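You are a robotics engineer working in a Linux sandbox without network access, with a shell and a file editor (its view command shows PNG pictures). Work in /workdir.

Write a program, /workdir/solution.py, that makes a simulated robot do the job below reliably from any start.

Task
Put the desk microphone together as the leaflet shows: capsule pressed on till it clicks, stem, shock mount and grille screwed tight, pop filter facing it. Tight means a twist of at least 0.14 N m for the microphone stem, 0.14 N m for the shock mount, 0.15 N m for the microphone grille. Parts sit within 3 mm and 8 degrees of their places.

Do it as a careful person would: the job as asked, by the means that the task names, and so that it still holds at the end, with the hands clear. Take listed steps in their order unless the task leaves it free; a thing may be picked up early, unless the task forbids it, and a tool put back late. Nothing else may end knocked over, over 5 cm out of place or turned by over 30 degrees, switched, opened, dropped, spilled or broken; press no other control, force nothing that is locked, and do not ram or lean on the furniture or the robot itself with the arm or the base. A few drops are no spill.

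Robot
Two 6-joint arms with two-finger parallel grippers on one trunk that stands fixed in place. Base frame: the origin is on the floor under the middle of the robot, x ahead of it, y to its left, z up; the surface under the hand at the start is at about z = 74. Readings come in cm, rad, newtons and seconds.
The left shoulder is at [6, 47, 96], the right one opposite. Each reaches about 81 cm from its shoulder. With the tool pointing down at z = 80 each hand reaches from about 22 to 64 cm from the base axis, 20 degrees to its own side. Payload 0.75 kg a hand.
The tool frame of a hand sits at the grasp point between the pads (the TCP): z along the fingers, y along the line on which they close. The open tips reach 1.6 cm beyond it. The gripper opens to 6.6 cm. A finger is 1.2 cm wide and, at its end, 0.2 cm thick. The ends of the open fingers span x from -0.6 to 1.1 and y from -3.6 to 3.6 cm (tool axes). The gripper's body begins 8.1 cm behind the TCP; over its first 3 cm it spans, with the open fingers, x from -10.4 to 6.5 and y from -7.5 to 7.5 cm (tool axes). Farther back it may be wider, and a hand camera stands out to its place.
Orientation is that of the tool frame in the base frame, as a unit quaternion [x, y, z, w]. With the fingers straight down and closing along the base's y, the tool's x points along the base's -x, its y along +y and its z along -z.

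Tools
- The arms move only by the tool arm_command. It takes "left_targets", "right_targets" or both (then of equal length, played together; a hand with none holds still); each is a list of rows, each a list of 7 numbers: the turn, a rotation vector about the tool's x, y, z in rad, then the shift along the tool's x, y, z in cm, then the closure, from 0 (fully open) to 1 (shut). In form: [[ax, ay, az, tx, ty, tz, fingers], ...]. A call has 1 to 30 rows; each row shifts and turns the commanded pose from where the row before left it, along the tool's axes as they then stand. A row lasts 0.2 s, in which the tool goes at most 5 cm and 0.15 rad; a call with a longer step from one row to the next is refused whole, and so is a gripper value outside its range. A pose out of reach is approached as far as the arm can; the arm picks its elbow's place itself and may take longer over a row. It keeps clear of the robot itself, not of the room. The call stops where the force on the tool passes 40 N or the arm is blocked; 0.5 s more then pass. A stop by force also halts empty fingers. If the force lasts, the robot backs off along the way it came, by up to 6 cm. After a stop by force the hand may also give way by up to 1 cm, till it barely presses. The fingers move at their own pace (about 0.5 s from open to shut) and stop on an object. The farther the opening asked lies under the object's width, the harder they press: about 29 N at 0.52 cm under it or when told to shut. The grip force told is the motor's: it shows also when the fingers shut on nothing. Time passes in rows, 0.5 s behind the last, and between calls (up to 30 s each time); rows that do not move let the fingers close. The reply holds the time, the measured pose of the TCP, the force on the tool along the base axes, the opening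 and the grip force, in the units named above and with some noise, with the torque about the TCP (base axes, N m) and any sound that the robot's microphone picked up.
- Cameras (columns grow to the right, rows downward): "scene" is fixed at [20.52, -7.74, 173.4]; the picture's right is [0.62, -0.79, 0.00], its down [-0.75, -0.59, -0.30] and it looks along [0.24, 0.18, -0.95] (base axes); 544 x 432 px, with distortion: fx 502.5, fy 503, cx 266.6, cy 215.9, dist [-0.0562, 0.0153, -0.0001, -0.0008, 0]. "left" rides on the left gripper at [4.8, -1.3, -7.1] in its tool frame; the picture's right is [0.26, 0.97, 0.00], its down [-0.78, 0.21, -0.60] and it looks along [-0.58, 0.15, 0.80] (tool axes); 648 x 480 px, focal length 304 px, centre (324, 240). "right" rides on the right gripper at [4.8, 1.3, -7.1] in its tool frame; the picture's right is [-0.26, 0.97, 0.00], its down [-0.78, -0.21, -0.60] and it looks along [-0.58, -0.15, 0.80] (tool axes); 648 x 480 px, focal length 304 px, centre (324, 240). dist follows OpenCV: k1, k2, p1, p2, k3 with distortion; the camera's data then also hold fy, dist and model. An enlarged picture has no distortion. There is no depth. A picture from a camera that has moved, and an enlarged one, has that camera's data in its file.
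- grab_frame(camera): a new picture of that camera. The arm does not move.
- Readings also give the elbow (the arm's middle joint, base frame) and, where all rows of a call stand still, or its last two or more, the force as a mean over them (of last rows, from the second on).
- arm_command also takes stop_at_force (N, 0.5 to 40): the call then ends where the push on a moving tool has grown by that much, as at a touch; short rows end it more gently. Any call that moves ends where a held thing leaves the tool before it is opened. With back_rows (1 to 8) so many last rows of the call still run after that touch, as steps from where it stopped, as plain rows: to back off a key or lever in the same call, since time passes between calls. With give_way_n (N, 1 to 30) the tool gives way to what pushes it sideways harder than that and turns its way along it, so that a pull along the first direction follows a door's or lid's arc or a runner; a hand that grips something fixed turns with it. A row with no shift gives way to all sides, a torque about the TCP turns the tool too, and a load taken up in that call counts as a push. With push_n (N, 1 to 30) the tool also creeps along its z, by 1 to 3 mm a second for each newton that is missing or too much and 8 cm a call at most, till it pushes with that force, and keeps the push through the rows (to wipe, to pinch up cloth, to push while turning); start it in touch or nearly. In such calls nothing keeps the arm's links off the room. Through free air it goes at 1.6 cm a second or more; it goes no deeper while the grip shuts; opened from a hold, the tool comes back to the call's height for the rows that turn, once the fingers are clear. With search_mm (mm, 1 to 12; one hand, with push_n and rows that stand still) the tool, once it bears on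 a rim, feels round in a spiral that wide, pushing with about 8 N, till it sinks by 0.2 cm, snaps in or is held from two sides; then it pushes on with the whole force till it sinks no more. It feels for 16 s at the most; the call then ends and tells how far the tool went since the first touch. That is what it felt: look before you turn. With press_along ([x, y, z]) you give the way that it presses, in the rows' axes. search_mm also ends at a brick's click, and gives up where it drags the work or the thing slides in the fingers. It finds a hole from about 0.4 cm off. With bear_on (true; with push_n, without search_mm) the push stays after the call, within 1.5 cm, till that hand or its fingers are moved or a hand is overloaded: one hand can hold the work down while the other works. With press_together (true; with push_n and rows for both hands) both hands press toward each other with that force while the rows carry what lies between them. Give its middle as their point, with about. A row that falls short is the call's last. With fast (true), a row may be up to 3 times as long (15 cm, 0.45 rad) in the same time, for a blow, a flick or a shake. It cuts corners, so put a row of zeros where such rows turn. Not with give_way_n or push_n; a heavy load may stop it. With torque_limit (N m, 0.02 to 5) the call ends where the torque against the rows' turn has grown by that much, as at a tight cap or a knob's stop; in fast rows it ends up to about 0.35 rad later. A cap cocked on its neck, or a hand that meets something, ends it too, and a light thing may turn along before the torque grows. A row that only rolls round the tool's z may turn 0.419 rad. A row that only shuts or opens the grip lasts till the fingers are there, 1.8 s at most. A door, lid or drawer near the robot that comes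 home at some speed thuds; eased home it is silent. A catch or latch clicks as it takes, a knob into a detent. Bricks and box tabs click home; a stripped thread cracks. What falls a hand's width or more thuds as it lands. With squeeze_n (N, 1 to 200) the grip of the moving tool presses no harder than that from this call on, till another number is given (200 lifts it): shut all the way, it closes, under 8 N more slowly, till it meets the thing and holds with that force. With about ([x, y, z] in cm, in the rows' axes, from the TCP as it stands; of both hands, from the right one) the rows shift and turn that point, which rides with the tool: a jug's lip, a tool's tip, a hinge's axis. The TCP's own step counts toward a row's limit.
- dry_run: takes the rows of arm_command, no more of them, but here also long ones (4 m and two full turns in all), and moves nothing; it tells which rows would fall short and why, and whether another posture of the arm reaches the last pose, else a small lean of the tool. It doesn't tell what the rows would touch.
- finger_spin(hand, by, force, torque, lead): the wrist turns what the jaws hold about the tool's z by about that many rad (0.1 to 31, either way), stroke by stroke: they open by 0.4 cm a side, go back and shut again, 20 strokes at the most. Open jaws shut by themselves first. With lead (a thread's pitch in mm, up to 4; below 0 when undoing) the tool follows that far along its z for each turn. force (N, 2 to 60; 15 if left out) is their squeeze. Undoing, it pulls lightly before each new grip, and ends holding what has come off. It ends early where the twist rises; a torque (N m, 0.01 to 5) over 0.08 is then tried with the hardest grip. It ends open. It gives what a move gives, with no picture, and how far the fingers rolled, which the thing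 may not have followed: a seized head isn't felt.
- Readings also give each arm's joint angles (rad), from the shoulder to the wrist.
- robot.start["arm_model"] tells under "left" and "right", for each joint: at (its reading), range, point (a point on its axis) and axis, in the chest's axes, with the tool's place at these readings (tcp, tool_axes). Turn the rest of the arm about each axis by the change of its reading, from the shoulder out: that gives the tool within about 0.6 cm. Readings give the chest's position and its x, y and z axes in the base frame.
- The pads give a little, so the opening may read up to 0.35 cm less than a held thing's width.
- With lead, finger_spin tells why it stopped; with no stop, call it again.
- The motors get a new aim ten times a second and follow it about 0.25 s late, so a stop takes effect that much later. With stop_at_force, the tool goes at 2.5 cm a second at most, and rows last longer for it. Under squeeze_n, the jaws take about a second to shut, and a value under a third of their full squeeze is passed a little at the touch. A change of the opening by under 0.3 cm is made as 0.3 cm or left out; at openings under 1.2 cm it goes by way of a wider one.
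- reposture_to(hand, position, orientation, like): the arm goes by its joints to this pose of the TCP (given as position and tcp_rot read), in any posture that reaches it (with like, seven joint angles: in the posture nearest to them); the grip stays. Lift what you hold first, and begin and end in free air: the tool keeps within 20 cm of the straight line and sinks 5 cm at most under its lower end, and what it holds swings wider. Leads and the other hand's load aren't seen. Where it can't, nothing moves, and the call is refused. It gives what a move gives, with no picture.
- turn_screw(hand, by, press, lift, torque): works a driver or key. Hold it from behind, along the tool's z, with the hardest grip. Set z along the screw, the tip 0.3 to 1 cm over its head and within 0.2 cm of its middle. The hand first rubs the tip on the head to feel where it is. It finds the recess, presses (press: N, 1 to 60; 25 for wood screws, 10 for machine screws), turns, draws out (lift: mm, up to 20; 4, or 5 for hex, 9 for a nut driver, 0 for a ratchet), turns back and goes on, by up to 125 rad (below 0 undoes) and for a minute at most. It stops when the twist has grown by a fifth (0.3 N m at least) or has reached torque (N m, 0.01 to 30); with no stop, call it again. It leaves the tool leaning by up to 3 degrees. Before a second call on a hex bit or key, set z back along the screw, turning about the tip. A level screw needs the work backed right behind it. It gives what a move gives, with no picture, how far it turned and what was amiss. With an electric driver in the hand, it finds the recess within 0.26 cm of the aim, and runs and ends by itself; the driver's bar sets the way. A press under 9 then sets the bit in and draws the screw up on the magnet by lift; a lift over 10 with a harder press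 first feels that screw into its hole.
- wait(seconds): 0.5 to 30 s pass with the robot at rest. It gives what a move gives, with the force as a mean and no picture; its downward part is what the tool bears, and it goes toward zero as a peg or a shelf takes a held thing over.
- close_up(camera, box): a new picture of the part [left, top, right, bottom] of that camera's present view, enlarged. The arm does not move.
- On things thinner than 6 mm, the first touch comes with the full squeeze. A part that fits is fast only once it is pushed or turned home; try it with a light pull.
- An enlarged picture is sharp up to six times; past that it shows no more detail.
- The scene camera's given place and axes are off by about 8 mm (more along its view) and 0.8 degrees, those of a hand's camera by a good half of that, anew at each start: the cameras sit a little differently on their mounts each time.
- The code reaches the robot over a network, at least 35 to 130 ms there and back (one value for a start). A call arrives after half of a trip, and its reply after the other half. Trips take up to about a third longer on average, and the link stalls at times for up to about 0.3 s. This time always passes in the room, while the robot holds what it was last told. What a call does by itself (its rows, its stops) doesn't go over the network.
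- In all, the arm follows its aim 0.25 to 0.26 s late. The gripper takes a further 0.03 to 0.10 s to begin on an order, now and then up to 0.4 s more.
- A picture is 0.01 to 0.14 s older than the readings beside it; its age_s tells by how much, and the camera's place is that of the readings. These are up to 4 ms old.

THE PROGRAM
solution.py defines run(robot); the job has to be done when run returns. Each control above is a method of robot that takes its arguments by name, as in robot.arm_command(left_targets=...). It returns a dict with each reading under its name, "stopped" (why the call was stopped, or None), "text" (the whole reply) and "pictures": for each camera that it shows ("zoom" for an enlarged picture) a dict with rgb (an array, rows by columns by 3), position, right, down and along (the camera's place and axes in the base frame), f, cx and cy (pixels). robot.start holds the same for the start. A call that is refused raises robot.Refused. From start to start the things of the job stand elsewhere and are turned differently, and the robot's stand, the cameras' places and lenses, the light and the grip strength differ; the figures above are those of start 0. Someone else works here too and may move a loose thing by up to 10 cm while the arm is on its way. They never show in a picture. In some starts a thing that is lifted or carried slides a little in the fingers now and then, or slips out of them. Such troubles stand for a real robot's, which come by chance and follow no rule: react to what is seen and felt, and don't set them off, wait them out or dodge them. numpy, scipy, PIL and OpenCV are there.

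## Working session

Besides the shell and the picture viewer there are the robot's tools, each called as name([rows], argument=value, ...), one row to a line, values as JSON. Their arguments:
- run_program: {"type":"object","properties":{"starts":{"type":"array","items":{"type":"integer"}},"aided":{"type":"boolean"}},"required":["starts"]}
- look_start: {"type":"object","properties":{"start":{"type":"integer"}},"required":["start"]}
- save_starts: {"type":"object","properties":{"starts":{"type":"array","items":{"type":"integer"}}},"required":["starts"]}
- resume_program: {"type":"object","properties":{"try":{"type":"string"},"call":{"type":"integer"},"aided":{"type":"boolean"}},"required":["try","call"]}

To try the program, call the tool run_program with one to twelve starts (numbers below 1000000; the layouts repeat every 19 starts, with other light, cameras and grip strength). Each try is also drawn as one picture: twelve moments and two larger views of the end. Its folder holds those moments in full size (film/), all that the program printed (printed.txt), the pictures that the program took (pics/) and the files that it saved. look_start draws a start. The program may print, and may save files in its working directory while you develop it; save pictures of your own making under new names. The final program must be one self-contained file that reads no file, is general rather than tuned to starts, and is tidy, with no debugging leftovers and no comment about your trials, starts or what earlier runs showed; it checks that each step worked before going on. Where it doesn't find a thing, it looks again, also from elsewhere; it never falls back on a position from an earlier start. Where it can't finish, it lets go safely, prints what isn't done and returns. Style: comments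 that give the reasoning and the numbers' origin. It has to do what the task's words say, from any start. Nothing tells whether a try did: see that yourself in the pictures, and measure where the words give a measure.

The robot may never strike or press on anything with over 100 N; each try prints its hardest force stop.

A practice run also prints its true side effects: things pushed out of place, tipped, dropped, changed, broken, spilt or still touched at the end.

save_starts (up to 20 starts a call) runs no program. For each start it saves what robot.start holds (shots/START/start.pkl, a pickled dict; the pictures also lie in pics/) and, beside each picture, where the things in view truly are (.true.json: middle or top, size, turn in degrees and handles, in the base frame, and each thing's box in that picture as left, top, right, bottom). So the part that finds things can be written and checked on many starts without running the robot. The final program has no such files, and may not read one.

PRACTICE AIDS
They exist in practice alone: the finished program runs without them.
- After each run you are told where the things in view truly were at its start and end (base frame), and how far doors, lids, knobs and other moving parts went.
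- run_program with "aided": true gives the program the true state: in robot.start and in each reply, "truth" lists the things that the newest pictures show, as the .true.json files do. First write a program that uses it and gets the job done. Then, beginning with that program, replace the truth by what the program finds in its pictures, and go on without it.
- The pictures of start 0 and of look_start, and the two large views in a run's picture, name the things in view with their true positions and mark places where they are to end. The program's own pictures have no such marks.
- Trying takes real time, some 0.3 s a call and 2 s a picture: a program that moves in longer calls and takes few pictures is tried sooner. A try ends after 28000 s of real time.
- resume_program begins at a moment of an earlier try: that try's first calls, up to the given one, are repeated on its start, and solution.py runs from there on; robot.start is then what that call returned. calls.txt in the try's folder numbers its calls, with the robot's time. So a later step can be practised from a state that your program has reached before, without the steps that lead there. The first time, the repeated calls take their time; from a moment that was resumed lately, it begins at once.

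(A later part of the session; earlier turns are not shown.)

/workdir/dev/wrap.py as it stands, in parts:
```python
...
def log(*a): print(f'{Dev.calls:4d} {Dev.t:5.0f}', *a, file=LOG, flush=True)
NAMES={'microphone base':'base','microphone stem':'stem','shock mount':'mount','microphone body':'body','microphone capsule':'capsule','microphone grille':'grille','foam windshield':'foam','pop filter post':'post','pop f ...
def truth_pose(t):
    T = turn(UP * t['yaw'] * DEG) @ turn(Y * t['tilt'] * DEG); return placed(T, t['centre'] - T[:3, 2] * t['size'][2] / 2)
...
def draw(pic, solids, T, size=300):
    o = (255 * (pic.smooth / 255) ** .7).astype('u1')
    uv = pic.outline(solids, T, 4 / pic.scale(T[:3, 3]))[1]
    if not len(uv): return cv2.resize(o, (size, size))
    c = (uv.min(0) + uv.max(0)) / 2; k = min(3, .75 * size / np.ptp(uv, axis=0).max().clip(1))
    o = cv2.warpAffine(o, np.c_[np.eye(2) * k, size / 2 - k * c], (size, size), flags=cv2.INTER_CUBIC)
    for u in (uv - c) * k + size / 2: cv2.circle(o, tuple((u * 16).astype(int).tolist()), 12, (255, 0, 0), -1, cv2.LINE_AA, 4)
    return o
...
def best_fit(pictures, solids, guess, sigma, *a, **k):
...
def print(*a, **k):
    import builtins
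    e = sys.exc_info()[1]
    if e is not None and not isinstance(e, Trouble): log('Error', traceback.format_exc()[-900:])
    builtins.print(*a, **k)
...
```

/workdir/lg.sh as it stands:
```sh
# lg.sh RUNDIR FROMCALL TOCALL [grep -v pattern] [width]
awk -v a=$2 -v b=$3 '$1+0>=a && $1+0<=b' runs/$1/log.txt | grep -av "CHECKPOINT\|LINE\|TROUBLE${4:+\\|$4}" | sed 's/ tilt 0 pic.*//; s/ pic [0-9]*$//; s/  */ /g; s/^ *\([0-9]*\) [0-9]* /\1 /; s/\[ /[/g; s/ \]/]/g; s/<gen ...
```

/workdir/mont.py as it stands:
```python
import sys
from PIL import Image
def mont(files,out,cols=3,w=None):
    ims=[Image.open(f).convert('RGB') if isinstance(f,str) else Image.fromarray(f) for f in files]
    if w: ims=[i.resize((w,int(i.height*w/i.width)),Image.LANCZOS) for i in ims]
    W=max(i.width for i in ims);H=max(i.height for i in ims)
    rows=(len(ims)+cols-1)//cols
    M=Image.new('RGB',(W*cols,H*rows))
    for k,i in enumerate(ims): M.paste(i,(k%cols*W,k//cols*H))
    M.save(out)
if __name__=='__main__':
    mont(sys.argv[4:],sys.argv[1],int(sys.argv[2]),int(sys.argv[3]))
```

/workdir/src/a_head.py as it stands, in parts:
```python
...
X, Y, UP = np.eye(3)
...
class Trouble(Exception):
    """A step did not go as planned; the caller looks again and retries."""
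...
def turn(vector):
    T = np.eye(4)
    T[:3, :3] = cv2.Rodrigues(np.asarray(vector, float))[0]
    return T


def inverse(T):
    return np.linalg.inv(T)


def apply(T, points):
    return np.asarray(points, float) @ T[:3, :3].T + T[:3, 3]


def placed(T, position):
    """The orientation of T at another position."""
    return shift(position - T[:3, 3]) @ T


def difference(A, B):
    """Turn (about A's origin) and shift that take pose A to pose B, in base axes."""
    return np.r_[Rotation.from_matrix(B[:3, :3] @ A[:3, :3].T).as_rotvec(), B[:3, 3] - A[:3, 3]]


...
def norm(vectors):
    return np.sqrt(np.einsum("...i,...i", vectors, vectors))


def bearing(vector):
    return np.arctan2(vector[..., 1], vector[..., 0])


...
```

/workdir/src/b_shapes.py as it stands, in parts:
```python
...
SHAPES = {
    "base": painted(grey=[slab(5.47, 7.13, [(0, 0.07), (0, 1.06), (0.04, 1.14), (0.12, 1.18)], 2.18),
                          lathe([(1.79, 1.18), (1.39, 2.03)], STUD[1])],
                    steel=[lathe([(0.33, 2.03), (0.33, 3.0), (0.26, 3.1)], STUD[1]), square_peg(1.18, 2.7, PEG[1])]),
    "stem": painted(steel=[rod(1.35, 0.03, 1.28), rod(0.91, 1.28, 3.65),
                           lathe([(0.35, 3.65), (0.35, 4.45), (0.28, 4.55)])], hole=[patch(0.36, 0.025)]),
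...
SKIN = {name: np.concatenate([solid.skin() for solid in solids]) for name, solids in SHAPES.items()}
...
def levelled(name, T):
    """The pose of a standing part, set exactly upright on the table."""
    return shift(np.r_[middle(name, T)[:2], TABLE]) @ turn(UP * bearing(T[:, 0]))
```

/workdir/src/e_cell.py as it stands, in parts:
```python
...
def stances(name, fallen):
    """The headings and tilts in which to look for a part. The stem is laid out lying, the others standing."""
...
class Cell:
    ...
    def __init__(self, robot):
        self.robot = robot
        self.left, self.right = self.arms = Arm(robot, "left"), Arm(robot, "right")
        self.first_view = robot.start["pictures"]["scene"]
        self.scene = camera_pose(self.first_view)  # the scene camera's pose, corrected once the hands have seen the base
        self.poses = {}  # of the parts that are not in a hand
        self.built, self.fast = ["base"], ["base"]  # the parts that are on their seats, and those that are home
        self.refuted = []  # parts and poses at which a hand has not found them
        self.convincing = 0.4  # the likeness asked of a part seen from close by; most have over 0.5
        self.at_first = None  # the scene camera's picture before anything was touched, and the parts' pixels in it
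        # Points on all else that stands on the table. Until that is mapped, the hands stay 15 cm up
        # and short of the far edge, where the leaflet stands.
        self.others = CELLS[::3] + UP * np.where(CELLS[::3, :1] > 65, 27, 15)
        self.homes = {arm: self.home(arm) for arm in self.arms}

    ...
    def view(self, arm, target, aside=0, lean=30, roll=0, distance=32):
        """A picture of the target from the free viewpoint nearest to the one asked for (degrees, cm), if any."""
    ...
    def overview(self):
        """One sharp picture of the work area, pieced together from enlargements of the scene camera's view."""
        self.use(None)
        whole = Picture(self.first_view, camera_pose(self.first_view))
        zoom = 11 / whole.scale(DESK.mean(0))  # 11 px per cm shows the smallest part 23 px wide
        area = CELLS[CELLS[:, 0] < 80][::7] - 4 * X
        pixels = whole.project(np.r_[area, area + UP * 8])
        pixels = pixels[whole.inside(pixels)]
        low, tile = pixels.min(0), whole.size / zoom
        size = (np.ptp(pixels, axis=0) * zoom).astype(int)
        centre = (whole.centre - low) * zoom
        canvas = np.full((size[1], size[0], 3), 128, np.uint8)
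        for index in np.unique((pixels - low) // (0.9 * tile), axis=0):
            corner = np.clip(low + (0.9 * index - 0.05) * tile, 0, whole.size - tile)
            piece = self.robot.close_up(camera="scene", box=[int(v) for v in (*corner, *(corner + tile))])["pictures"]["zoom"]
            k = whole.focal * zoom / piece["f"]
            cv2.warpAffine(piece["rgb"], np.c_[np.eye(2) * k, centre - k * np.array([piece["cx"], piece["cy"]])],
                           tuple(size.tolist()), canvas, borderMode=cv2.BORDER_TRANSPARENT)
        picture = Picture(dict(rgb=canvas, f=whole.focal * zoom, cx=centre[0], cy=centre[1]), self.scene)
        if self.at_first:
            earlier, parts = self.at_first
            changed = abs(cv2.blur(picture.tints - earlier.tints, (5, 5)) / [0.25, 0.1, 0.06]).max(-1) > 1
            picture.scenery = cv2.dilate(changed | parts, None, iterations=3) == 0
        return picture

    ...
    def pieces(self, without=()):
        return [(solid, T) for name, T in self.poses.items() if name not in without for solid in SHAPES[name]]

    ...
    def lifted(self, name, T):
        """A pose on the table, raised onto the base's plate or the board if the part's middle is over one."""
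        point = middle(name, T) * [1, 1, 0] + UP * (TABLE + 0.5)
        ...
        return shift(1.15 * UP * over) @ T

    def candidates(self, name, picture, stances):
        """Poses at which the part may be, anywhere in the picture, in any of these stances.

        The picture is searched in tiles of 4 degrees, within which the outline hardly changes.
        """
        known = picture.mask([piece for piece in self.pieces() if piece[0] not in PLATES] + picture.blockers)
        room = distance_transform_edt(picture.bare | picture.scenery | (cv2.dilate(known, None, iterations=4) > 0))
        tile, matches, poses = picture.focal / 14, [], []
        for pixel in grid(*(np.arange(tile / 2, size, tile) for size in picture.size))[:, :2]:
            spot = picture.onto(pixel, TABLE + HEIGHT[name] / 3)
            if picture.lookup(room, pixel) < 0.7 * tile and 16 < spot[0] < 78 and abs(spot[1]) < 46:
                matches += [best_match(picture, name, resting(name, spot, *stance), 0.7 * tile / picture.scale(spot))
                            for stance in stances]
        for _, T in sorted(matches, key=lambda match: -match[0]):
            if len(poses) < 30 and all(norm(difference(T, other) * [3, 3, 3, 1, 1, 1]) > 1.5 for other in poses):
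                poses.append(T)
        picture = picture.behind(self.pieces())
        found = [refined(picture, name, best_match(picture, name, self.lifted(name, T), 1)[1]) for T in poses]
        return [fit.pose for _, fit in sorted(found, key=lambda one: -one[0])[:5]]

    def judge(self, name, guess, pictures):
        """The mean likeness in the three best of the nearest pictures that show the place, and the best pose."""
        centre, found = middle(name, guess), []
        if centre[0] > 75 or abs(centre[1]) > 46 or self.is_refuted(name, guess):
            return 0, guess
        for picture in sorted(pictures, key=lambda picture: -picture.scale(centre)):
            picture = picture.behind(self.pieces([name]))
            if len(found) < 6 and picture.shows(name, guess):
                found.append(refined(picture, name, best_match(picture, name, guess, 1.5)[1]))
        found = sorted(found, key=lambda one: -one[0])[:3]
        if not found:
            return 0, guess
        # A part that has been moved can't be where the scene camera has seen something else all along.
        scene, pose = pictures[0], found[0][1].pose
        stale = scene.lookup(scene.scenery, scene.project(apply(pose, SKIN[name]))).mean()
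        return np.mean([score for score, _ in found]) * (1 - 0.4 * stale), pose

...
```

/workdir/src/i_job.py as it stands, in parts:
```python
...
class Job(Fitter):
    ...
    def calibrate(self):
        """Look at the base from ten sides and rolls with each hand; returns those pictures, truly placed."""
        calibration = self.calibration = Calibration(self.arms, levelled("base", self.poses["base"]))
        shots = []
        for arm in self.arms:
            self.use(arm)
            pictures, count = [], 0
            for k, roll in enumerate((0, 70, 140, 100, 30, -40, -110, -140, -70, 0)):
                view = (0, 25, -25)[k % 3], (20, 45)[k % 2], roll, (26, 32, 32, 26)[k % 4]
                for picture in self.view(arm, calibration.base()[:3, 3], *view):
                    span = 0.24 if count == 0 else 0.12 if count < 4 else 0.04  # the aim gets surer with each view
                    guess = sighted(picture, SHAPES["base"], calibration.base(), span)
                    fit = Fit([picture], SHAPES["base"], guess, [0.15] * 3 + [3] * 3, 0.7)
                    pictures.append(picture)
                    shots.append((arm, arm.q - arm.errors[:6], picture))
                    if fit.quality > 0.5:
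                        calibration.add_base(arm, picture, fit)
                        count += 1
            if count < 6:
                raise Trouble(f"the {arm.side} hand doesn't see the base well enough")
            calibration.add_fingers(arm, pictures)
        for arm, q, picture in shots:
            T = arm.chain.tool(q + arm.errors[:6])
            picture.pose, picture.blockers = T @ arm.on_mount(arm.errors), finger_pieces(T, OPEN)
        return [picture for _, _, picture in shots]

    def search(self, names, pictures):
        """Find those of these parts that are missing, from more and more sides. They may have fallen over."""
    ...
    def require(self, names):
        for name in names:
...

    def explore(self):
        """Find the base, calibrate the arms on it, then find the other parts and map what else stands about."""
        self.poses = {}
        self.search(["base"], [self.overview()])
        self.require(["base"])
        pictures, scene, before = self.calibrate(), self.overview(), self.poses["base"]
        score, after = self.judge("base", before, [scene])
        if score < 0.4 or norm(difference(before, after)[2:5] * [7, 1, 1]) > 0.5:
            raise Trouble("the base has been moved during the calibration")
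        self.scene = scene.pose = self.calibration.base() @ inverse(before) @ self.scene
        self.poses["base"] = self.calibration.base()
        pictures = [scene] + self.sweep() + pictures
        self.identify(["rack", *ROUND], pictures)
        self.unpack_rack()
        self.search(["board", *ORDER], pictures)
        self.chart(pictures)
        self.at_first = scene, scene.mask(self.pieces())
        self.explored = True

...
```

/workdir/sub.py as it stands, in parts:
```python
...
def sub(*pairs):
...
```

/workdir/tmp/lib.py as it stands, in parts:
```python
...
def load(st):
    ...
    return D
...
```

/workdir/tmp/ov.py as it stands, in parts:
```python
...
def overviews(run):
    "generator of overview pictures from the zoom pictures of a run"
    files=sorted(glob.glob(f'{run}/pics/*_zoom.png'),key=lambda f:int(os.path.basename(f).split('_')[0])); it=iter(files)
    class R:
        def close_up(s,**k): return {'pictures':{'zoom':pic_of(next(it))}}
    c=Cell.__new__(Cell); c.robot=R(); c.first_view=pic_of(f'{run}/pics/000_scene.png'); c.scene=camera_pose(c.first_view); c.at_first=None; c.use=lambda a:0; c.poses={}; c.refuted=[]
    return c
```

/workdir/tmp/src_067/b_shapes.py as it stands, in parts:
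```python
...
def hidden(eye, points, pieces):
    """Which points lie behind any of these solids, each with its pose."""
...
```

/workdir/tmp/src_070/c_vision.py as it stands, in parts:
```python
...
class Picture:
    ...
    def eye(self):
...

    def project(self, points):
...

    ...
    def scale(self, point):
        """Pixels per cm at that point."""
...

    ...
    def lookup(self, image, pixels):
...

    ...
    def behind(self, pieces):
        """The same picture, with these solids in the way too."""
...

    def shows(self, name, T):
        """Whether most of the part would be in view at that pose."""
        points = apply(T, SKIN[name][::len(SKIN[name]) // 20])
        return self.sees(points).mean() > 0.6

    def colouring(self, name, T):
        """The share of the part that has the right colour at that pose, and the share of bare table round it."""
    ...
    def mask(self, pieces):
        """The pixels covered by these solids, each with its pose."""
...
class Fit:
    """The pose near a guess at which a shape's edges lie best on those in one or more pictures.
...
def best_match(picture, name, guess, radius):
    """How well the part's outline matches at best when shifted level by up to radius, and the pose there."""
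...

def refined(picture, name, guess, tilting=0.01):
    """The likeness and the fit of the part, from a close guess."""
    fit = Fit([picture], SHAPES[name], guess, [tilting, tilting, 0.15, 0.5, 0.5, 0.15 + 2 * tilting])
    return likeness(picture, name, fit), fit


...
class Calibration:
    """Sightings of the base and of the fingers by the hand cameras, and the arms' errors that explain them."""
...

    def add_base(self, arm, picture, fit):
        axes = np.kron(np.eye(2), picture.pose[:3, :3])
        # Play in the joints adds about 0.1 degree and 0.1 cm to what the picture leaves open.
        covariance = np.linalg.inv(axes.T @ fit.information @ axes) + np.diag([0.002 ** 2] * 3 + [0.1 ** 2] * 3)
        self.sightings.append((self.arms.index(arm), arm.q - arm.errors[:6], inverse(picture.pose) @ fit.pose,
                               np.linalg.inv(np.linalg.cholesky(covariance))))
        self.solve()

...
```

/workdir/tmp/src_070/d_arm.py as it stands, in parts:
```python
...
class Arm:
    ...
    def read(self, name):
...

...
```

```bash
cd /workdir && cat > tmp/b1.py <<'E'
exec(open('/workdir/tmp/ov.py').read())
ims=[]
for run in sys.argv[1:]:
    c=overviews('runs/'+run); p=c.overview()
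    cands=c.candidates('base',p,stances('base',True))
    for b in cands[:3]:
        l,fit=refined(p,'base',b)
        print(run,b[:3,3],np.degrees(bearing(b[:,0])).round(),'score',round(l,2),'q',round(fit.quality,2),'col',np.round(p.colouring('base',fit.pose),2))
    b=cands[0]; ims.append(draw(p,SHAPES['base'],b,400)); ims.append(cv2.resize(p.smooth.astype('u1'),(500,400)))
    pts=apply(b,SKIN['base'][SKIN['base'][:,2]>1.1]); print(np.percentile(p.lookup(p.tints,p.project(pts)),[10,50,90],axis=0))
cv2.imwrite('tmp/o.png',np.vstack([np.hstack(ims[k:k+2]) for k in range(0,len(ims),2)])[...,::-1])
E
export OMP_NUM_THREADS=1 OPENBLAS_NUM_THREADS=1; python3 tmp/b1.py 071_start49 071_start54
```

```text
071_start49 [ 54.85 -11.28  74.09] 91.0 score 0.41 q 0.5 col [0.83 0.78]
071_start49 [ 54.91 -11.34  74.05] -89.0 score 0.31 q 0.35 col [0.87 0.78]
071_start49 [ 56.6  -12.69  74.02] 1.0 score 0.25 q 0.34 col [0.74 0.69]
[[-1.19  0.37 -0.16]
 [-0.78  0.42 -0.15]
 [-0.63  0.44 -0.13]]
071_start54 [56.44 -2.78 74.05] 91.0 score 0.25 q 0.49 col [0.51 0.82]
071_start54 [55.91 -2.89 74.02] -89.0 score 0.23 q 0.46 col [0.51 0.82]
071_start54 [56.23 -3.17 73.91] -93.0 score 0.21 q 0.45 col [0.48 0.83]
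[[-0.77 -0.34 -0.13]
 [-0.67  0.3  -0.09]
 [-0.36  0.39  0.1 ]]
```

View /workdir/tmp/o.png

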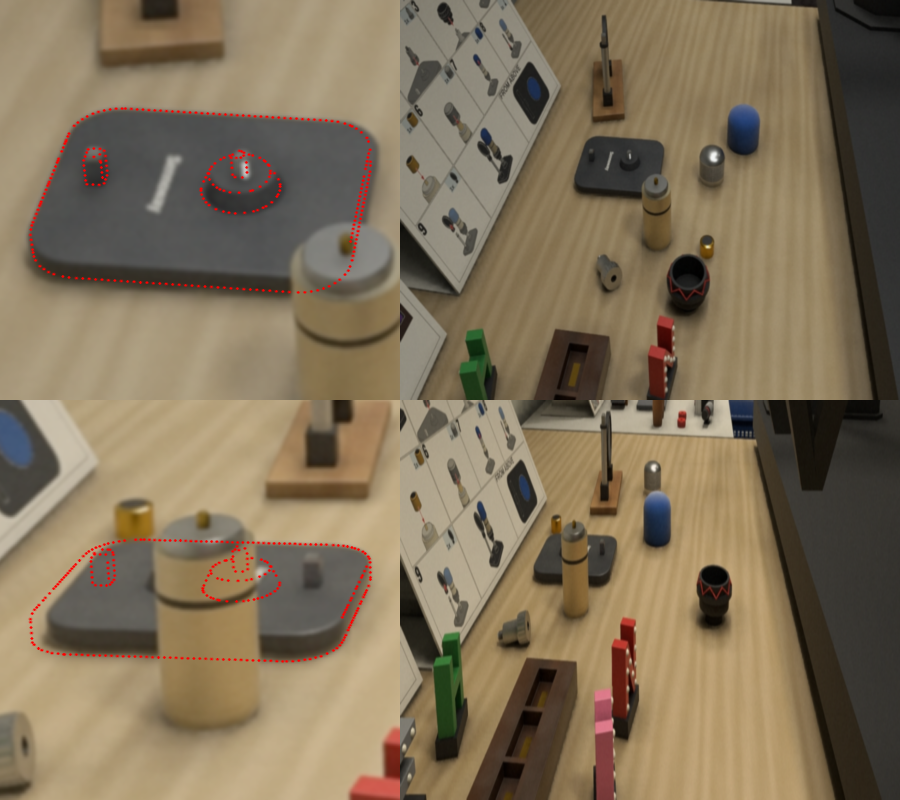

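```bash
cd /workdir && cp -r src tmp/src_071 && cat sub.py && cat > tmp/e1.py <<'E'
from sub import sub
sub('''def refined(picture, name, guess, tilting=0.01):
    """The likeness and the fit of the part, from a close guess."""
    fit = Fit([picture], SHAPES[name], guess, [tilting, tilting, 0.15, 0.5, 0.5, 0.15 + 2 * tilting])
''','''def refined(picture, name, guess, tilting=0.01, sinking=0.2):
    """The likeness and the fit of the part, from a close guess that may be tilted (rad) and too high or low (cm)."""
    fit = Fit([picture], SHAPES[name], guess, [tilting, tilting, 0.15, 0.3 + sinking, 0.3 + sinking, sinking])
''',
'''    def shows(self, name, T):''','''    def changes(self, earlier):
        """Where the picture differs from an earlier one of the same view by more than the grain."""
        return abs(cv2.blur(self.tints - earlier.tints, (5, 5)) / [0.25, 0.1, 0.06]).max(-1) > 1

    def shows(self, name, T):''',
'''            changed = abs(cv2.blur(picture.tints - earlier.tints, (5, 5)) / [0.25, 0.1, 0.06]).max(-1) > 1
            picture.scenery = cv2.dilate(changed | parts, None, iterations=3) == 0
''','''            picture.scenery = cv2.dilate((picture.changes(earlier) | parts).astype(np.uint8), None, iterations=3) == 0
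''',
'''        self.at_first = None  #''','''        self.doubt = 0.03, 1.5  # how far the table may seem tilted (rad) and raised in a picture, until the calibration
        self.at_first = None  #''',
'''        found = [refined(picture, name, best_match(picture, name, self.lifted(name, T), 1)[1]) for T in poses]
''','''        found = [refined(picture, name, best_match(picture, name, self.lifted(name, T), 1)[1], *self.doubt)
                 for T in poses]
''',
'''        for picture in sorted(pictures, key=lambda picture: -picture.scale(centre)):
            picture = picture.behind(self.pieces([name]))
            if len(found) < 6 and picture.shows(name, guess):
                found.append(refined(picture, name, best_match(picture, name, guess, 1.5)[1]))
''','''        radius = 1.3 + 2 * self.doubt[1]
        for picture in sorted(pictures, key=lambda picture: -picture.scale(centre)):
            picture = picture.behind(self.pieces([name]))
            if len(found) < 6 and picture.shows(name, guess):
                found.append(refined(picture, name, best_match(picture, name, guess, radius)[1], *self.doubt))
''',
'''        """Look at the base from ten sides and rolls with each hand; returns those pictures, truly placed."""
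        calibration = self.calibration = Calibration(self.arms, levelled("base", self.poses["base"]))
        shots = []
''','''        """Look at the base from ten sides and rolls with each hand; returns those pictures, truly placed.

        Only its stud and peg tell the base's ends apart, and from afar these may have been hidden.
        """
        calibration = self.calibration = Calibration(self.arms, levelled("base", self.poses["base"]))
        shots, ends, votes = [], (np.eye(4), turn(UP * np.pi)), np.zeros(2)
''',
'''                    fit = Fit([picture], SHAPES["base"], guess, [0.15] * 3 + [3] * 3, 0.7)
                    pictures.append(picture)
                    shots.append((arm, arm.q - arm.errors[:6], picture))
                    if fit.quality > 0.5:
                        calibration.add_base(arm, picture, fit)
                        count += 1
''','''                    fits = [Fit([picture], SHAPES["base"], guess @ end, [0.15] * 3 + [3] * 3, 0.7) for end in ends]
                    fit, end = max(zip(fits, ends), key=lambda one: one[0].quality)
                    pictures.append(picture)
                    shots.append((arm, arm.q - arm.errors[:6], picture))
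                    if fit.quality > 0.5:
                        calibration.add_base(arm, picture, fit.pose @ end, fit.information)
                        votes += [fit.quality for fit in fits]
                        count += 1
''',
'''        return [picture for _, _, picture in shots]
''','''        self.poses["base"] = calibration.base() @ ends[votes.argmax()]
        return [picture for _, _, picture in shots]
''',
'''    def add_base(self, arm, picture, fit):''','''    def add_base(self, arm, picture, pose, information):''',
'''axes.T @ fit.information @ axes''','''axes.T @ information @ axes''',
'''inverse(picture.pose) @ fit.pose,
''','''inverse(picture.pose) @ pose,
''',
'''        self.poses = {}
        self.search(["base"], [self.overview()])
        self.require(["base"])
        pictures, scene, before = self.calibrate(), self.overview(), self.poses["base"]
        score, after = self.judge("base", before, [scene])
        if score < 0.4 or norm(difference(before, after)[2:5] * [7, 1, 1]) > 0.5:
            raise Trouble("the base has been moved during the calibration")
        self.scene = scene.pose = self.calibration.base() @ inverse(before) @ self.scene
        self.poses["base"] = self.calibration.base()
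''','''        self.poses, before = {}, self.overview()
        self.search(["base"], [before])
        self.require(["base"])
        pictures, scene, base = self.calibrate(), self.overview(), self.poses["base"]
        # The scene camera is given to 0.8 degrees and 0.8 cm, and worse along its view.
        seen = best_fit([scene], SHAPES["base"], base, [0.014] * 3 + [0.8, 0.8, 1.5], scene.pose).pose
        if scene.changes(before)[scene.mask([(SHAPES["base"][0], seen)]) > 0].mean() > 0.06:
            raise Trouble("the base has been moved during the calibration")
        self.scene = scene.pose = base @ inverse(seen) @ scene.pose
        self.doubt = 0.01, 0.17
''')
E
python3 tmp/e1.py; grep -n "at_first" src/*.py
```

```text
import glob
def sub(*pairs):
    for a,b in zip(pairs[::2],pairs[1::2]):
        hits=[p for p in sorted(glob.glob('/workdir/src/[a-i]_*.py'))+['/workdir/dev/wrap.py'] if a in open(p).read()]
        assert len(hits)==1 and open(hits[0]).read().count(a)==1,(a,hits)
        s=open(hits[0]).read(); open(hits[0],'w').write(s.replace(a,b))
src/e_cell.py:33:        self.at_first = None  # the scene camera's picture before anything was touched, and the parts' pixels in it
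src/e_cell.py:131:        if self.at_first:
src/e_cell.py:132:            earlier, parts = self.at_first
src/i_job.py:83:        self.at_first = scene, scene.mask(self.pieces())
```

save_starts(starts=[49,54])

```text
shots/49: start.pkl, pics/000_scene.true.json, pics/000_right.true.json, pics/000_left.true.json
shots/54: start.pkl, pics/000_scene.true.json, pics/000_right.true.json, pics/000_left.true.json
```

```bash
cd /workdir && python3 - <<'E'
from sub import sub
sub('cv2.dilate((picture.changes(earlier) | parts).astype(np.uint8), None, iterations=3)','cv2.dilate(picture.changes(earlier) | parts, None, iterations=3)')
E
sed -i 's/c.refuted=\[\]$/c.refuted=[]; c.doubt=(0.03,1.5)/' tmp/ov.py
cat > tmp/b1.py <<'E'
exec(open('/workdir/tmp/ov.py').read())
ims=[]
for run in sys.argv[1:]:
    c=overviews('runs/'+run); p=c.overview(); st=run.split('start')[1]
    tj=json.load(open(f'shots/{st}/pics/000_scene.true.json')); tj=tj if isinstance(tj,list) else tj['things']
    t=[t for t in tj if t['name']=='microphone base'][0]; B=truth_pose(t); B[2,3]=74
    cands=c.candidates('base',p,stances('base',True))
    for b in cands[:3]:
        l,pose=c.judge('base',b,[p])
        print(run,difference(B,pose)[2:],'score',round(l,2))
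    seen=best_fit([p], SHAPES["base"], B, [0.014] * 3 + [0.8, 0.8, 1.5], p.pose); print(seen.quality,difference(B,seen.pose))
    ims+= [draw(p,SHAPES['base'],cands[0],400),draw(p,SHAPES['base'],seen.pose,400)]
    p2=c.overview(); print('changed',p2.changes(p)[p.mask([(SHAPES["base"][0], seen.pose)]) > 0].mean())
cv2.imwrite('tmp/o.png',np.vstack([np.hstack(ims[k:k+2]) for k in range(0,len(ims),2)])[...,::-1])
E
export OMP_NUM_THREADS=1 OPENBLAS_NUM_THREADS=1; python3 tmp/b1.py 071_start49 071_start54
```

```text
071_start49 [-0.01 -0.52  0.67  1.7 ] score 0.54
071_start49 [ 3.13 -0.52  0.71  1.72] score 0.47
071_start49 [-1.56 -2.14 -1.05  1.9 ] score 0.28
0.6904761904761905 [-0.01  0.01 -0.   -0.51  0.6   1.66]
changed 0.0
071_start54 [-0.    0.43  0.27 -1.33] score 0.31
071_start54 [-0.    0.42  0.31 -1.31] score 0.31
071_start54 [ 3.14  0.42  0.33 -1.3 ] score 0.28
0.5728643216080402 [ 0.    0.    0.01  0.3   0.71 -1.12]
changed 0.0
```

View /workdir/tmp/o.png

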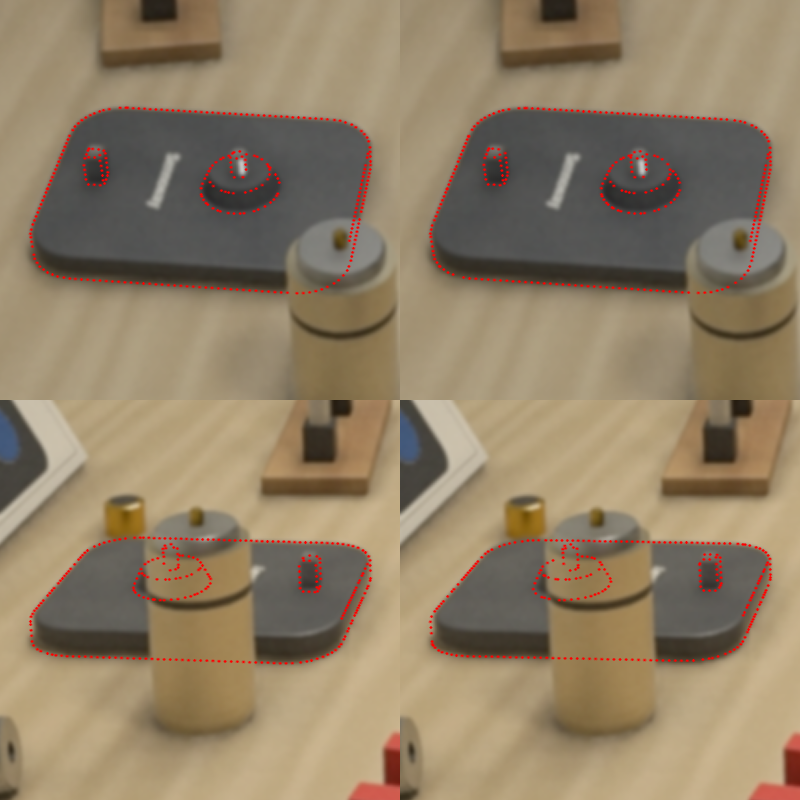

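```bash
cd /workdir && grep -a "trouble\|RESULT\|Error\|END\|stance" runs/071_start50/log.txt | cut -c1-190 | head -70
```

```text
 568   916 RESULT DROP body from [42.94 -7.29 89.86] to ([48.5, -1.9, 76.1], 129.0, 90)
 568   916 !! trouble: dropped
 605   981 !! trouble: the body is not on its seat
 610  1003 !! trouble: the body is not on its seat
 615  1024 !! trouble: the body is not on its seat
 621  1038    stance body 91 [ 0.22  0.27 -0.15] ([48.5, -1.9, 76.1], 129.0, 90)
 789  1250 RESULT DROP capsule from [52.12  4.5  86.95] to ([42.0, 5.9, 75.0], 80.0, 90)
 789  1250 !! trouble: dropped
 828  1317 !! trouble: the capsule is not on its seat
 833  1338 !! trouble: the capsule is not on its seat
 838  1358 !! trouble: the capsule is not on its seat
 846  1383    stance capsule 89 [-0.03  0.14 -0.05] ([42.0, 5.9, 75.0], 80.0, 90)
1024  1626 RESULT DROP grille from [ 46.05 -22.27  79.01] to ([33.3, -28.3, 76.1], 115.0, 90)
1024  1626 !! trouble: dropped
1061  1691 !! trouble: the grille is not on its seat
1066  1713 !! trouble: the grille sits askew
1073  1737 !! trouble: the grille is not where it was expected
1110  1805 !! trouble: the grille sits askew
1126  1822 !! trouble: the fingers have missed the grille
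1163  1887 !! trouble: the grille is not on its seat
1195  1956 !! trouble: the grille is not on its seat
1239  2038 !! trouble: the grille is not on its seat
1276  2115 !! trouble: the fingers have missed the grille
1320  2195 !! trouble: the grille sits askew
1329  2206 !! trouble: the grille is not where it was expected
1366  2273 !! trouble: the grille is not on its seat
1395  2338 !! trouble: the grille is not on its seat
1439  2421 !! trouble: the grille is not on its seat
1467  2486 !! trouble: the grille is not on its seat
1511  2569 !! trouble: the grille is not on its seat
1542  2639 !! trouble: the grille is not on its seat
1586  2722 !! trouble: the grille is not on its seat
1614  2787 !! trouble: the grille is not on its seat
1658  2870 !! trouble: the grille is not on its seat
1693  2944 !! trouble: the grille is not on its seat
1737  3028 !! trouble: the grille is not on its seat
1766  3092 !! trouble: the grille is not on its seat
1810  3175 !! trouble: the grille is not on its seat
1837  3241 !! trouble: the grille is not on its seat
1881  3324 !! trouble: the grille is not on its seat
1886  3346 !! trouble: the grille is not on its seat
1921  3428 !! trouble: the grille is not on its seat
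1965  3511 !! trouble: the grille is not on its seat
1992  3575 !! trouble: the grille is not on its seat
2036  3658 !! trouble: the grille is not on its seat
2063  3722 !! trouble: the grille is not on its seat
2107  3806 !! trouble: the grille is not on its seat
2140  3878 !! trouble: the grille is not on its seat
2184  3962 !! trouble: the grille is not on its seat
2216  4031 !! trouble: the grille is not on its seat
2232  4066 END ['base', 'stem', 'mount', 'body', 'capsule'] cpu 538 real 2922 mem 516
```

```bash
cd /workdir && sh lg.sh 071_start50 1024 1240 "tap\|lowered" 170 | head -90; ls runs/071_start50/fits | awk -F_ '$1>1024 && $1<1200' | grep jpg | tr '\n' ' '
```

```text
1024 RESULT DROP grille from [46.05 -22.27 79.01] to ([33.3, -28.3, 76.1], 115.0, 90)
1024 !! trouble: dropped
1024 let go right grille [44.44 -23.32 81.34] F [2.3, 0.8, -0.8]
1061 sight built q0.85 l119 d [0.2 -0.3 0.5] [0.15 0.05 -0.03] err [0.2 0.13 -0.03]
1061 insp grille q0.28 l20 d [-0. 0.1 -0.] [0.04 0.03 0.09] err [6.63 18.06 15.74] tilt 90
1061 inspL grille q0.52 l19 d [3. -14. -0.] [-0.45 -0.14 -1.47] err [5.61 17.78 14.11] tilt 90
1061 !! trouble: the grille is not on its seat
1066 sight built q0.82 l130 d [-0.1 -0.5 -0.4] [0.09 -0.08 0.01] err [0.28 0.06 0.01]
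1066 insp grille q0.46 l20 d [-0.1 -0.1 0.] [-0.06 0.09 -0.19] err [6.55 18.12 15.5] tilt 90
1066 inspL grille q0.58 l17 d [-15.1 1.5 -0.] [-0.19 0.44 -1.42] err [6.48 19.05 14.2] tilt 90
1066 !! trouble: the grille sits askew
1066 colour grille 0.56
1067 poses base[40. -12.]:[0.28 0.06 0.01] board[59. -23.]:None post[56. -19.]:[0.07 0.11 0.04] filter[61. -26.]:[0.1 0.15 -0.02] foam[50. -35.]:[0.01 -0.01 0.1] stem[40.
1067 GRIP grille r lean5 c1.6 at[39.7 -9.8 88.2] q[0.8 0.6 1.2 0.1 1.3 -0.8]
1073 find grille q0.40 l19 d [-0. 0. -0.] [-0.03 -1.78 0.04] err [6.45 17.28 14.23] tilt 90
1073 !! trouble: the grille is not where it was expected
1073 let go right None None F [-2.9, -2.9, -0.7]
1110 sight built q0.85 l115 d [0.2 -0.1 0.8] [-0.16 0.1 -0.03] err [0.12 0.15 -0.03]
1110 insp grille q0.39 l20 d [-0. 0.1 -0.] [0.04 0.02 0.09] err [6.57 18.07 15.75] tilt 90
1110 inspL grille q0.58 l18 d [8.3 -13.7 0.] [-0.43 -0.26 -1.39] err [5.58 17.47 14.19] tilt 90
1110 !! trouble: the grille sits askew
1110 colour grille 0.52
1111 poses base[40. -12.]:[0.12 0.15 -0.03] board[59. -23.]:[0.21 0.21 -0.01] post[56. -19.]:[0.07 0.11 0.04] filter[61. -26.]:[0.1 0.15 -0.02] foam[50. -35.]:[0.01 -0.01
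1111 GRIP grille r lean-4 c1.7 at[39.4 -10.5 88.2] q[0.8 0.6 1.2 -0. 1.4 0.2]
1114 find grille q0.56 l13 d [-0. -0. 0.] [0.1 0.26 0.11] err [5.68 17.74 14.3] tilt 90
1118 find grille q0.46 l12 d [-0. -0. 0.] [-0.18 0.01 -0.27] err [5.5 17.75 14.03] tilt 90
1126 !! trouble: the fingers have missed the grille
1126 let go right None None F [-2.0, -2.1, 0.4]
1163 sight built q0.82 l121 d [0.3 -0.1 -0.1] [-0.02 -0.01 -0.04] err [0.1 0.14 -0.04]
1163 insp grille q0.30 l20 d [-0. 0. 0.] [0.04 0.04 0.07] err [6.54 18.05 15.72] tilt 90
1163 inspL grille q0.53 l18 d [7.9 -12.9 0.] [-0.46 -0.26 -1.39] err [5.56 17.45 14.19] tilt 90
1163 !! trouble: the grille is not on its seat
1168 sight built q0.81 l121 d [-0.1 -0.4 -0.8] [0.1 -0.09 0.07] err [0.18 0.05 0.07]
1168 insp grille q0.40 l19 d [0.1 -0. -0.] [-0.04 -0.06 0.04] err [6.49 17.95 15.79] tilt 90
1168 inspL grille q0.63 l19 d [-4.9 -6.5 0.] [-0.18 0.33 -1.37] err [6.11 18.53 14.36] tilt 90
1168 colour grille 0.82
1169 poses base[40. -12.]:[0.18 0.05 0.07] board[59. -23.]:None post[56. -19.]:[0.07 0.11 0.04] filter[61. -26.]:[0.1 0.15 -0.02] foam[50. -35.]:[0.01 -0.01 0.1] stem[40.
1174 sight built q0.89 l15 d [-0. -0.4 0.1] [0.02 -0.14 -0.05] err [0.19 -0.1 -0.05]
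1174 insp body q0.92 l13 d [-0.1 -0.5 -0.] [0.03 -0.01 -0.] err [0.09 0.05 0.]
1174 inspL body q0.92 l13 d [-0.1 -0.6 -0.] [0.05 -0. -0.] err [0.1 0.05 -0.]
1179 sight built q0.69 l32 d [-0. -0.3 0.] [-0.02 -0.01 -0.05] err [0.16 -0.11 -0.05]
1179 insp body q0.95 l28 d [0.4 -0.4 0.] [0.02 0.01 0.02] err [0.06 0.03 0.03]
1179 inspL body q0.89 l27 d [1. -0.3 0.] [0.01 0.08 0.] err [0.06 0.04 0.]
1187 close body [1.23 0. -0.11]
1191 sight built q0.76 l61 d [-0.1 -0.1 -0.2] [-0.04 0.18 0.04] err [0.12 0.08 0.04]
1191 insp grille q0.40 l17 d [-0.1 0. 0.] [0.15 -0.11 -0.1] err [6.73 17.93 15.61] tilt 90
1191 inspL grille q0.46 l12 d [5.4 9.8 -0.1] [0.26 -0.16 -1.88] err [7.2 17.67 13.79] tilt 90
1195 sight built q0.75 l67 d [0.2 0.3 -0.1] [0.03 -0.05 -0.02] err [0.16 0.02 -0.02]
1195 insp grille q0.34 l18 d [-0. 0. 0.] [0.04 -0.03 -0.09] err [6.75 17.88 15.57] tilt 90
1195 inspL grille q0.42 l18 d [-1.3 -4.1 -0.] [0.01 -0.01 -0.51] err [6.57 17.95 15.15] tilt 90
1195 !! trouble: the grille is not on its seat
1195 let go right None None F [0.0, 0.3, 0.6]
1200 let go left None None F [0.0, 0.7, 0.9]
1239 sight built q0.80 l122 d [0.2 -0.3 0.6] [0.01 0.09 -0.1] err [0.16 0.11 -0.1]
1239 insp grille q0.29 l19 d [-0. 0.1 -0.] [0.05 0.03 0.09] err [6.58 18.04 15.68] tilt 90
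1239 inspL grille q0.54 l19 d [8. -11.2 0.] [-0.39 -0.2 -1.57] err [5.71 17.51 13.96] tilt 90
1239 !! trouble: the grille is not on its seat
1061_inspL_grille.jpg 1061_insp_grille.jpg 1061_sight_built.jpg 1066_inspL_grille.jpg 1066_insp_grille.jpg 1066_sight_built.jpg 1073_find_grille.jpg 1110_inspL_grille.jpg 1110_insp_grille.jpg 1110_sight_built.jpg 1114_find_grille.jpg 1118_find_grille.jpg 1163_inspL_grille.jpg 1163_insp_grille.jpg 1163_sight_built.jpg 1168_inspL_grille.jpg 1168_insp_grille.jpg 1168_sight_built.jpg 1174_inspL_body.jpg 1174_insp_body.jpg 1174_sight_built.jpg 1179_inspL_body.jpg 1179_insp_body.jpg 1179_sight_built.jpg 1191_inspL_grille.jpg 1191_insp_grille.jpg 1191_sight_built.jpg 1195_inspL_grille.jpg 1195_insp_grille.jpg 1195_sight_built.jpg 
```

```bash
cd /workdir && F=runs/071_start50/fits; python3 mont.py tmp/o.png 4 300 $F/1061_insp_grille.jpg $F/1066_inspL_grille.jpg $F/1110_inspL_grille.jpg $F/1168_insp_grille.jpg $F/1168_inspL_grille.jpg $F/1114_find_grille.jpg $F/1191_insp_grille.jpg $F/1239_inspL_grille.jpg
```

```text
(no output)
```

View /workdir/tmp/o.png

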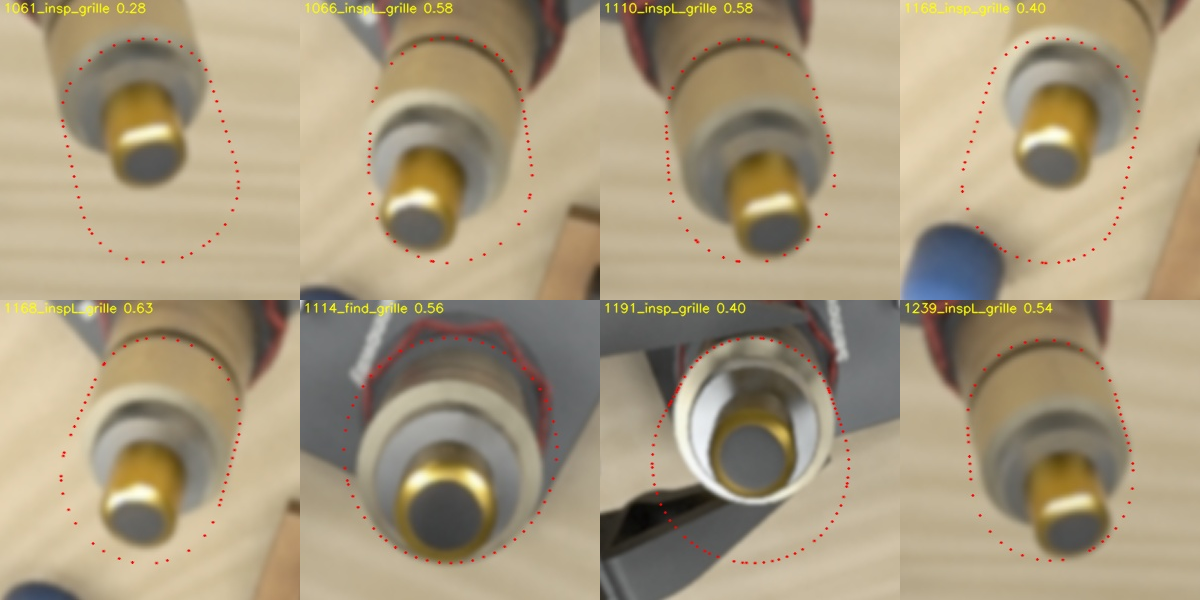

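```bash
cd /workdir && for s in 51 52 53; do echo == $s; grep -a "trouble\|RESULT\|Error\|END\|stance\|STOP" runs/071_start$s/log.txt | cut -c1-150 | head -34; done; tail -5 runs/071_start51/printed.txt | cut -c1-200
```

```text
== 51
  98   207    STOP stopped in row 1 (right hand): the held thing left the tool; the commanded pose is now the measured one
 288   484 RESULT DROP stem from [29.13 12.66 81.21] to ([28.3, 12.9, 76.3], 64.0, 0)
 288   484 !! trouble: dropped
 325   543 !! trouble: the stem is not on its seat
 329   559 !! trouble: the stem sits askew
 336   579 !! trouble: the stem is not where it was expected
 376   641    stance stem REFUTED ([28.3, 12.9, 76.3], 64.0, 0)
 378   652 !! trouble: the stem sits askew
 382   657 !! trouble: the stem is not where it was expected
 422   718    stance stem REFUTED ([28.3, 12.9, 76.3], 64.0, 0)
 424   729 !! trouble: the stem is not on its seat
 428   746 !! trouble: the stem is not on its seat
 432   761 !! trouble: the stem is not on its seat
 438   775    stance stem 1 [ 0.89 -0.13 -0.09] ([28.3, 12.9, 76.3], 64.0, 0)
 638  1046 RESULT DROP mount from [36.83 -3.01 86.3 ] to ([36.2, -2.8, 76.2], 5.0, 0)
 638  1046 !! trouble: dropped
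 675  1103 !! trouble: the mount is not on its seat
 679  1119 !! trouble: the mount is not on its seat
 683  1134 !! trouble: the mount is not on its seat
 689  1150    stance mount 0 [ 0.77 -0.3  -0.01] ([36.2, -2.8, 76.2], 5.0, 0)
1223  1858    STOP stopped in row 1 (right hand): the held thing left the tool; the commanded pose is now the measured one
1233  1870 RESULT DROP foam from [ 46.08 -33.44  82.48] to ([45.5, -33.0, 76.8], 63.0, 0)
1233  1870 !! trouble: dropped
1269  1922 !! trouble: the foam is not on its seat
1273  1939 !! trouble: the foam is not on its seat
1277  1956 !! trouble: the foam sits askew
1283  1970    stance foam 0 [ 0.59 -0.4  -0.03] ([45.5, -33.0, 76.8], 63.0, 0)
1300  1993    STOP stopped in row 1 (right hand): the held thing left the tool; the commanded pose is now the measured one
1326  2025 !! trouble: the foam sits askew
1349  2057    STOP stopped in row 1 (right hand): the held thing left the tool; the commanded pose is now the measured one
1350  2058    STOP stopped in row 1 (right hand): the held thing left the tool; the commanded pose is now the measured one
1365  2072 !! trouble: the grille is not on its seat
== 52
 526   704 !! trouble: the stem sits askew
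 749  1001 RESULT DROP mount from [38.23  9.64 79.61] to ([38.1, 9.6, 76.2], -63.0, 0)
 749  1001 !! trouble: dropped
 785  1068 !! trouble: the mount is not on its seat
 789  1088 !! trouble: the mount is not on its seat
 793  1106 !! trouble: the mount is not on its seat
 801  1134    stance mount 1 [ 0.16  0.01 -0.17] ([38.1, 9.6, 76.2], -63.0, 0)
1003  1436 RESULT DROP body from [34.54 19.26 83.15] to ([28.2, 17.0, 76.1], 111.0, 90)
1003  1436 !! trouble: dropped
1039  1501 !! trouble: the body is not on its seat
1043  1521 !! trouble: the body is not on its seat
1047  1539 !! trouble: the body is not on its seat
1053  1553    stance body 90 [ 0.16  0.13 -0.15] ([28.2, 17.0, 76.1], 111.0, 90)
1250  1788 RESULT DROP capsule from [38.48 -4.91 93.85] to ([33.6, 4.9, 75.0], -1.0, 90)
1250  1788 !! trouble: dropped
1288  1854 !! trouble: the capsule is not on its seat
1292  1873 !! trouble: the capsule is not on its seat
1296  1890 !! trouble: the capsule is not on its seat
1302  1905    stance capsule 89 [ 0.14  0.24 -0.09] ([33.6, 4.9, 75.0], -1.0, 90)
1628  2251 !! trouble: the capsule doesn't find its seat
1681  2334    stance capsule 178 None None
2066  2896    STOP stopped in row 1 (left hand): the held thing left the tool; the commanded pose is now the measured one
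2158  3021 RESULT DROP filter from [44.8  -8.89 88.93] to ([43.7, -5.4, 77.4], -75.0, 58)
2158  3021 !! trouble: dropped
2207  3132 !! trouble: the filter is not on its seat
2211  3150 !! trouble: the filter is not on its seat
2215  3170 !! trouble: the filter is not on its seat
2221  3187    stance filter REFUTED ([43.7, -5.4, 77.4], -75.0, 58)
2227  3226    stance filter REFUTED ([43.7, -5.4, 77.4], -75.0, 58)
2253  3327    stance filter REFUTED ([43.7, -5.4, 77.4], -75.0, 58)
2279  3432    stance filter REFUTED ([43.7, -5.4, 77.4], -75.0, 58)
2280  3432 !! trouble: the filter is nowhere to be seen
2325  3547 !! trouble: the filter is not on its seat
2329  3565 !! trouble: the filter is not on its seat
== 53
 458   690 RESULT DROP mount from [42.3  10.09 84.51] to ([32.2, 7.2, 76.2], 140.0, 180)
 458   690 !! trouble: dropped
 495   747 !! trouble: the mount is not on its seat
 499   764 !! trouble: the mount is not on its seat
 503   780 !! trouble: the mount is not on its seat
 509   798    stance mount 179 [-0.15 -0.33 -0.21] ([32.2, 7.2, 76.2], 140.0, 180)
 554   884 !! trouble: the mount is not where it was expected
 595   950    stance mount REFUTED ([34.2, 13.3, 76.2], 170.0, 0)
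 597   967 !! trouble: the mount is not on its seat
 601   983 !! trouble: the mount is not on its seat
 605   999 !! trouble: the mount is not on its seat
 612  1023    stance mount 0 [-0.1  -0.13 -0.11] ([34.2, 13.3, 76.2], 170.0, 0)
 954  1493 RESULT DROP grille from [ 24.91 -12.37  86.11] to ([19.5, -1.2, 76.1], 106.0, 90)
 954  1493 !! trouble: dropped
1013  1591 !! trouble: the grille is not on its seat
1057  1664 !! trouble: the grille is not on its seat
1061  1681 !! trouble: the grille sits askew
1074  1706 !! trouble: the grille is not where it was expected
1110  1762 !! trouble: the grille is not on its seat
1114  1778 !! trouble: the grille sits askew
1120  1797 !! trouble: the grille is not where it was expected
1156  1852 !! trouble: the grille sits askew
1186  1884 !! trouble: the body is not on its seat
1247  1965 !! trouble: the grille is not on its seat
1251  1981 !! trouble: the grille is not on its seat
1255  1998 !! trouble: the grille is not on its seat
1256  2007    stance grille 90 [0.04 0.11 0.05] ([19.5, -1.2, 76.1], 106.0, 90)
1257  2007 !! trouble: no hand can get at the grille
1286  2055    stance grille REFUTED ([19.5, -1.2, 76.1], 106.0, 90)
1288  2061 !! trouble: the grille is not on its seat
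1292  2077 !! trouble: the grille is not on its seat
1296  2093 !! trouble: the grille is not on its seat
1304  2116    stance grille REFUTED ([19.5, -1.2, 76.1], 106.0, 90)
1304  2116    stance grille 90 [ 0.2  -0.27  0.08] ([19.5, -1.2, 76.1], 106.0, 90)
    line = linecache.getline(self.filename, lineno).rstrip()
           ~~~~~~~~~~~~~~~~~^^^^^^^^^^^^^^^^^^^^^^^
    lines = getlines(filename, module_globals)
RecursionError: maximum recursion depth exceeded
```

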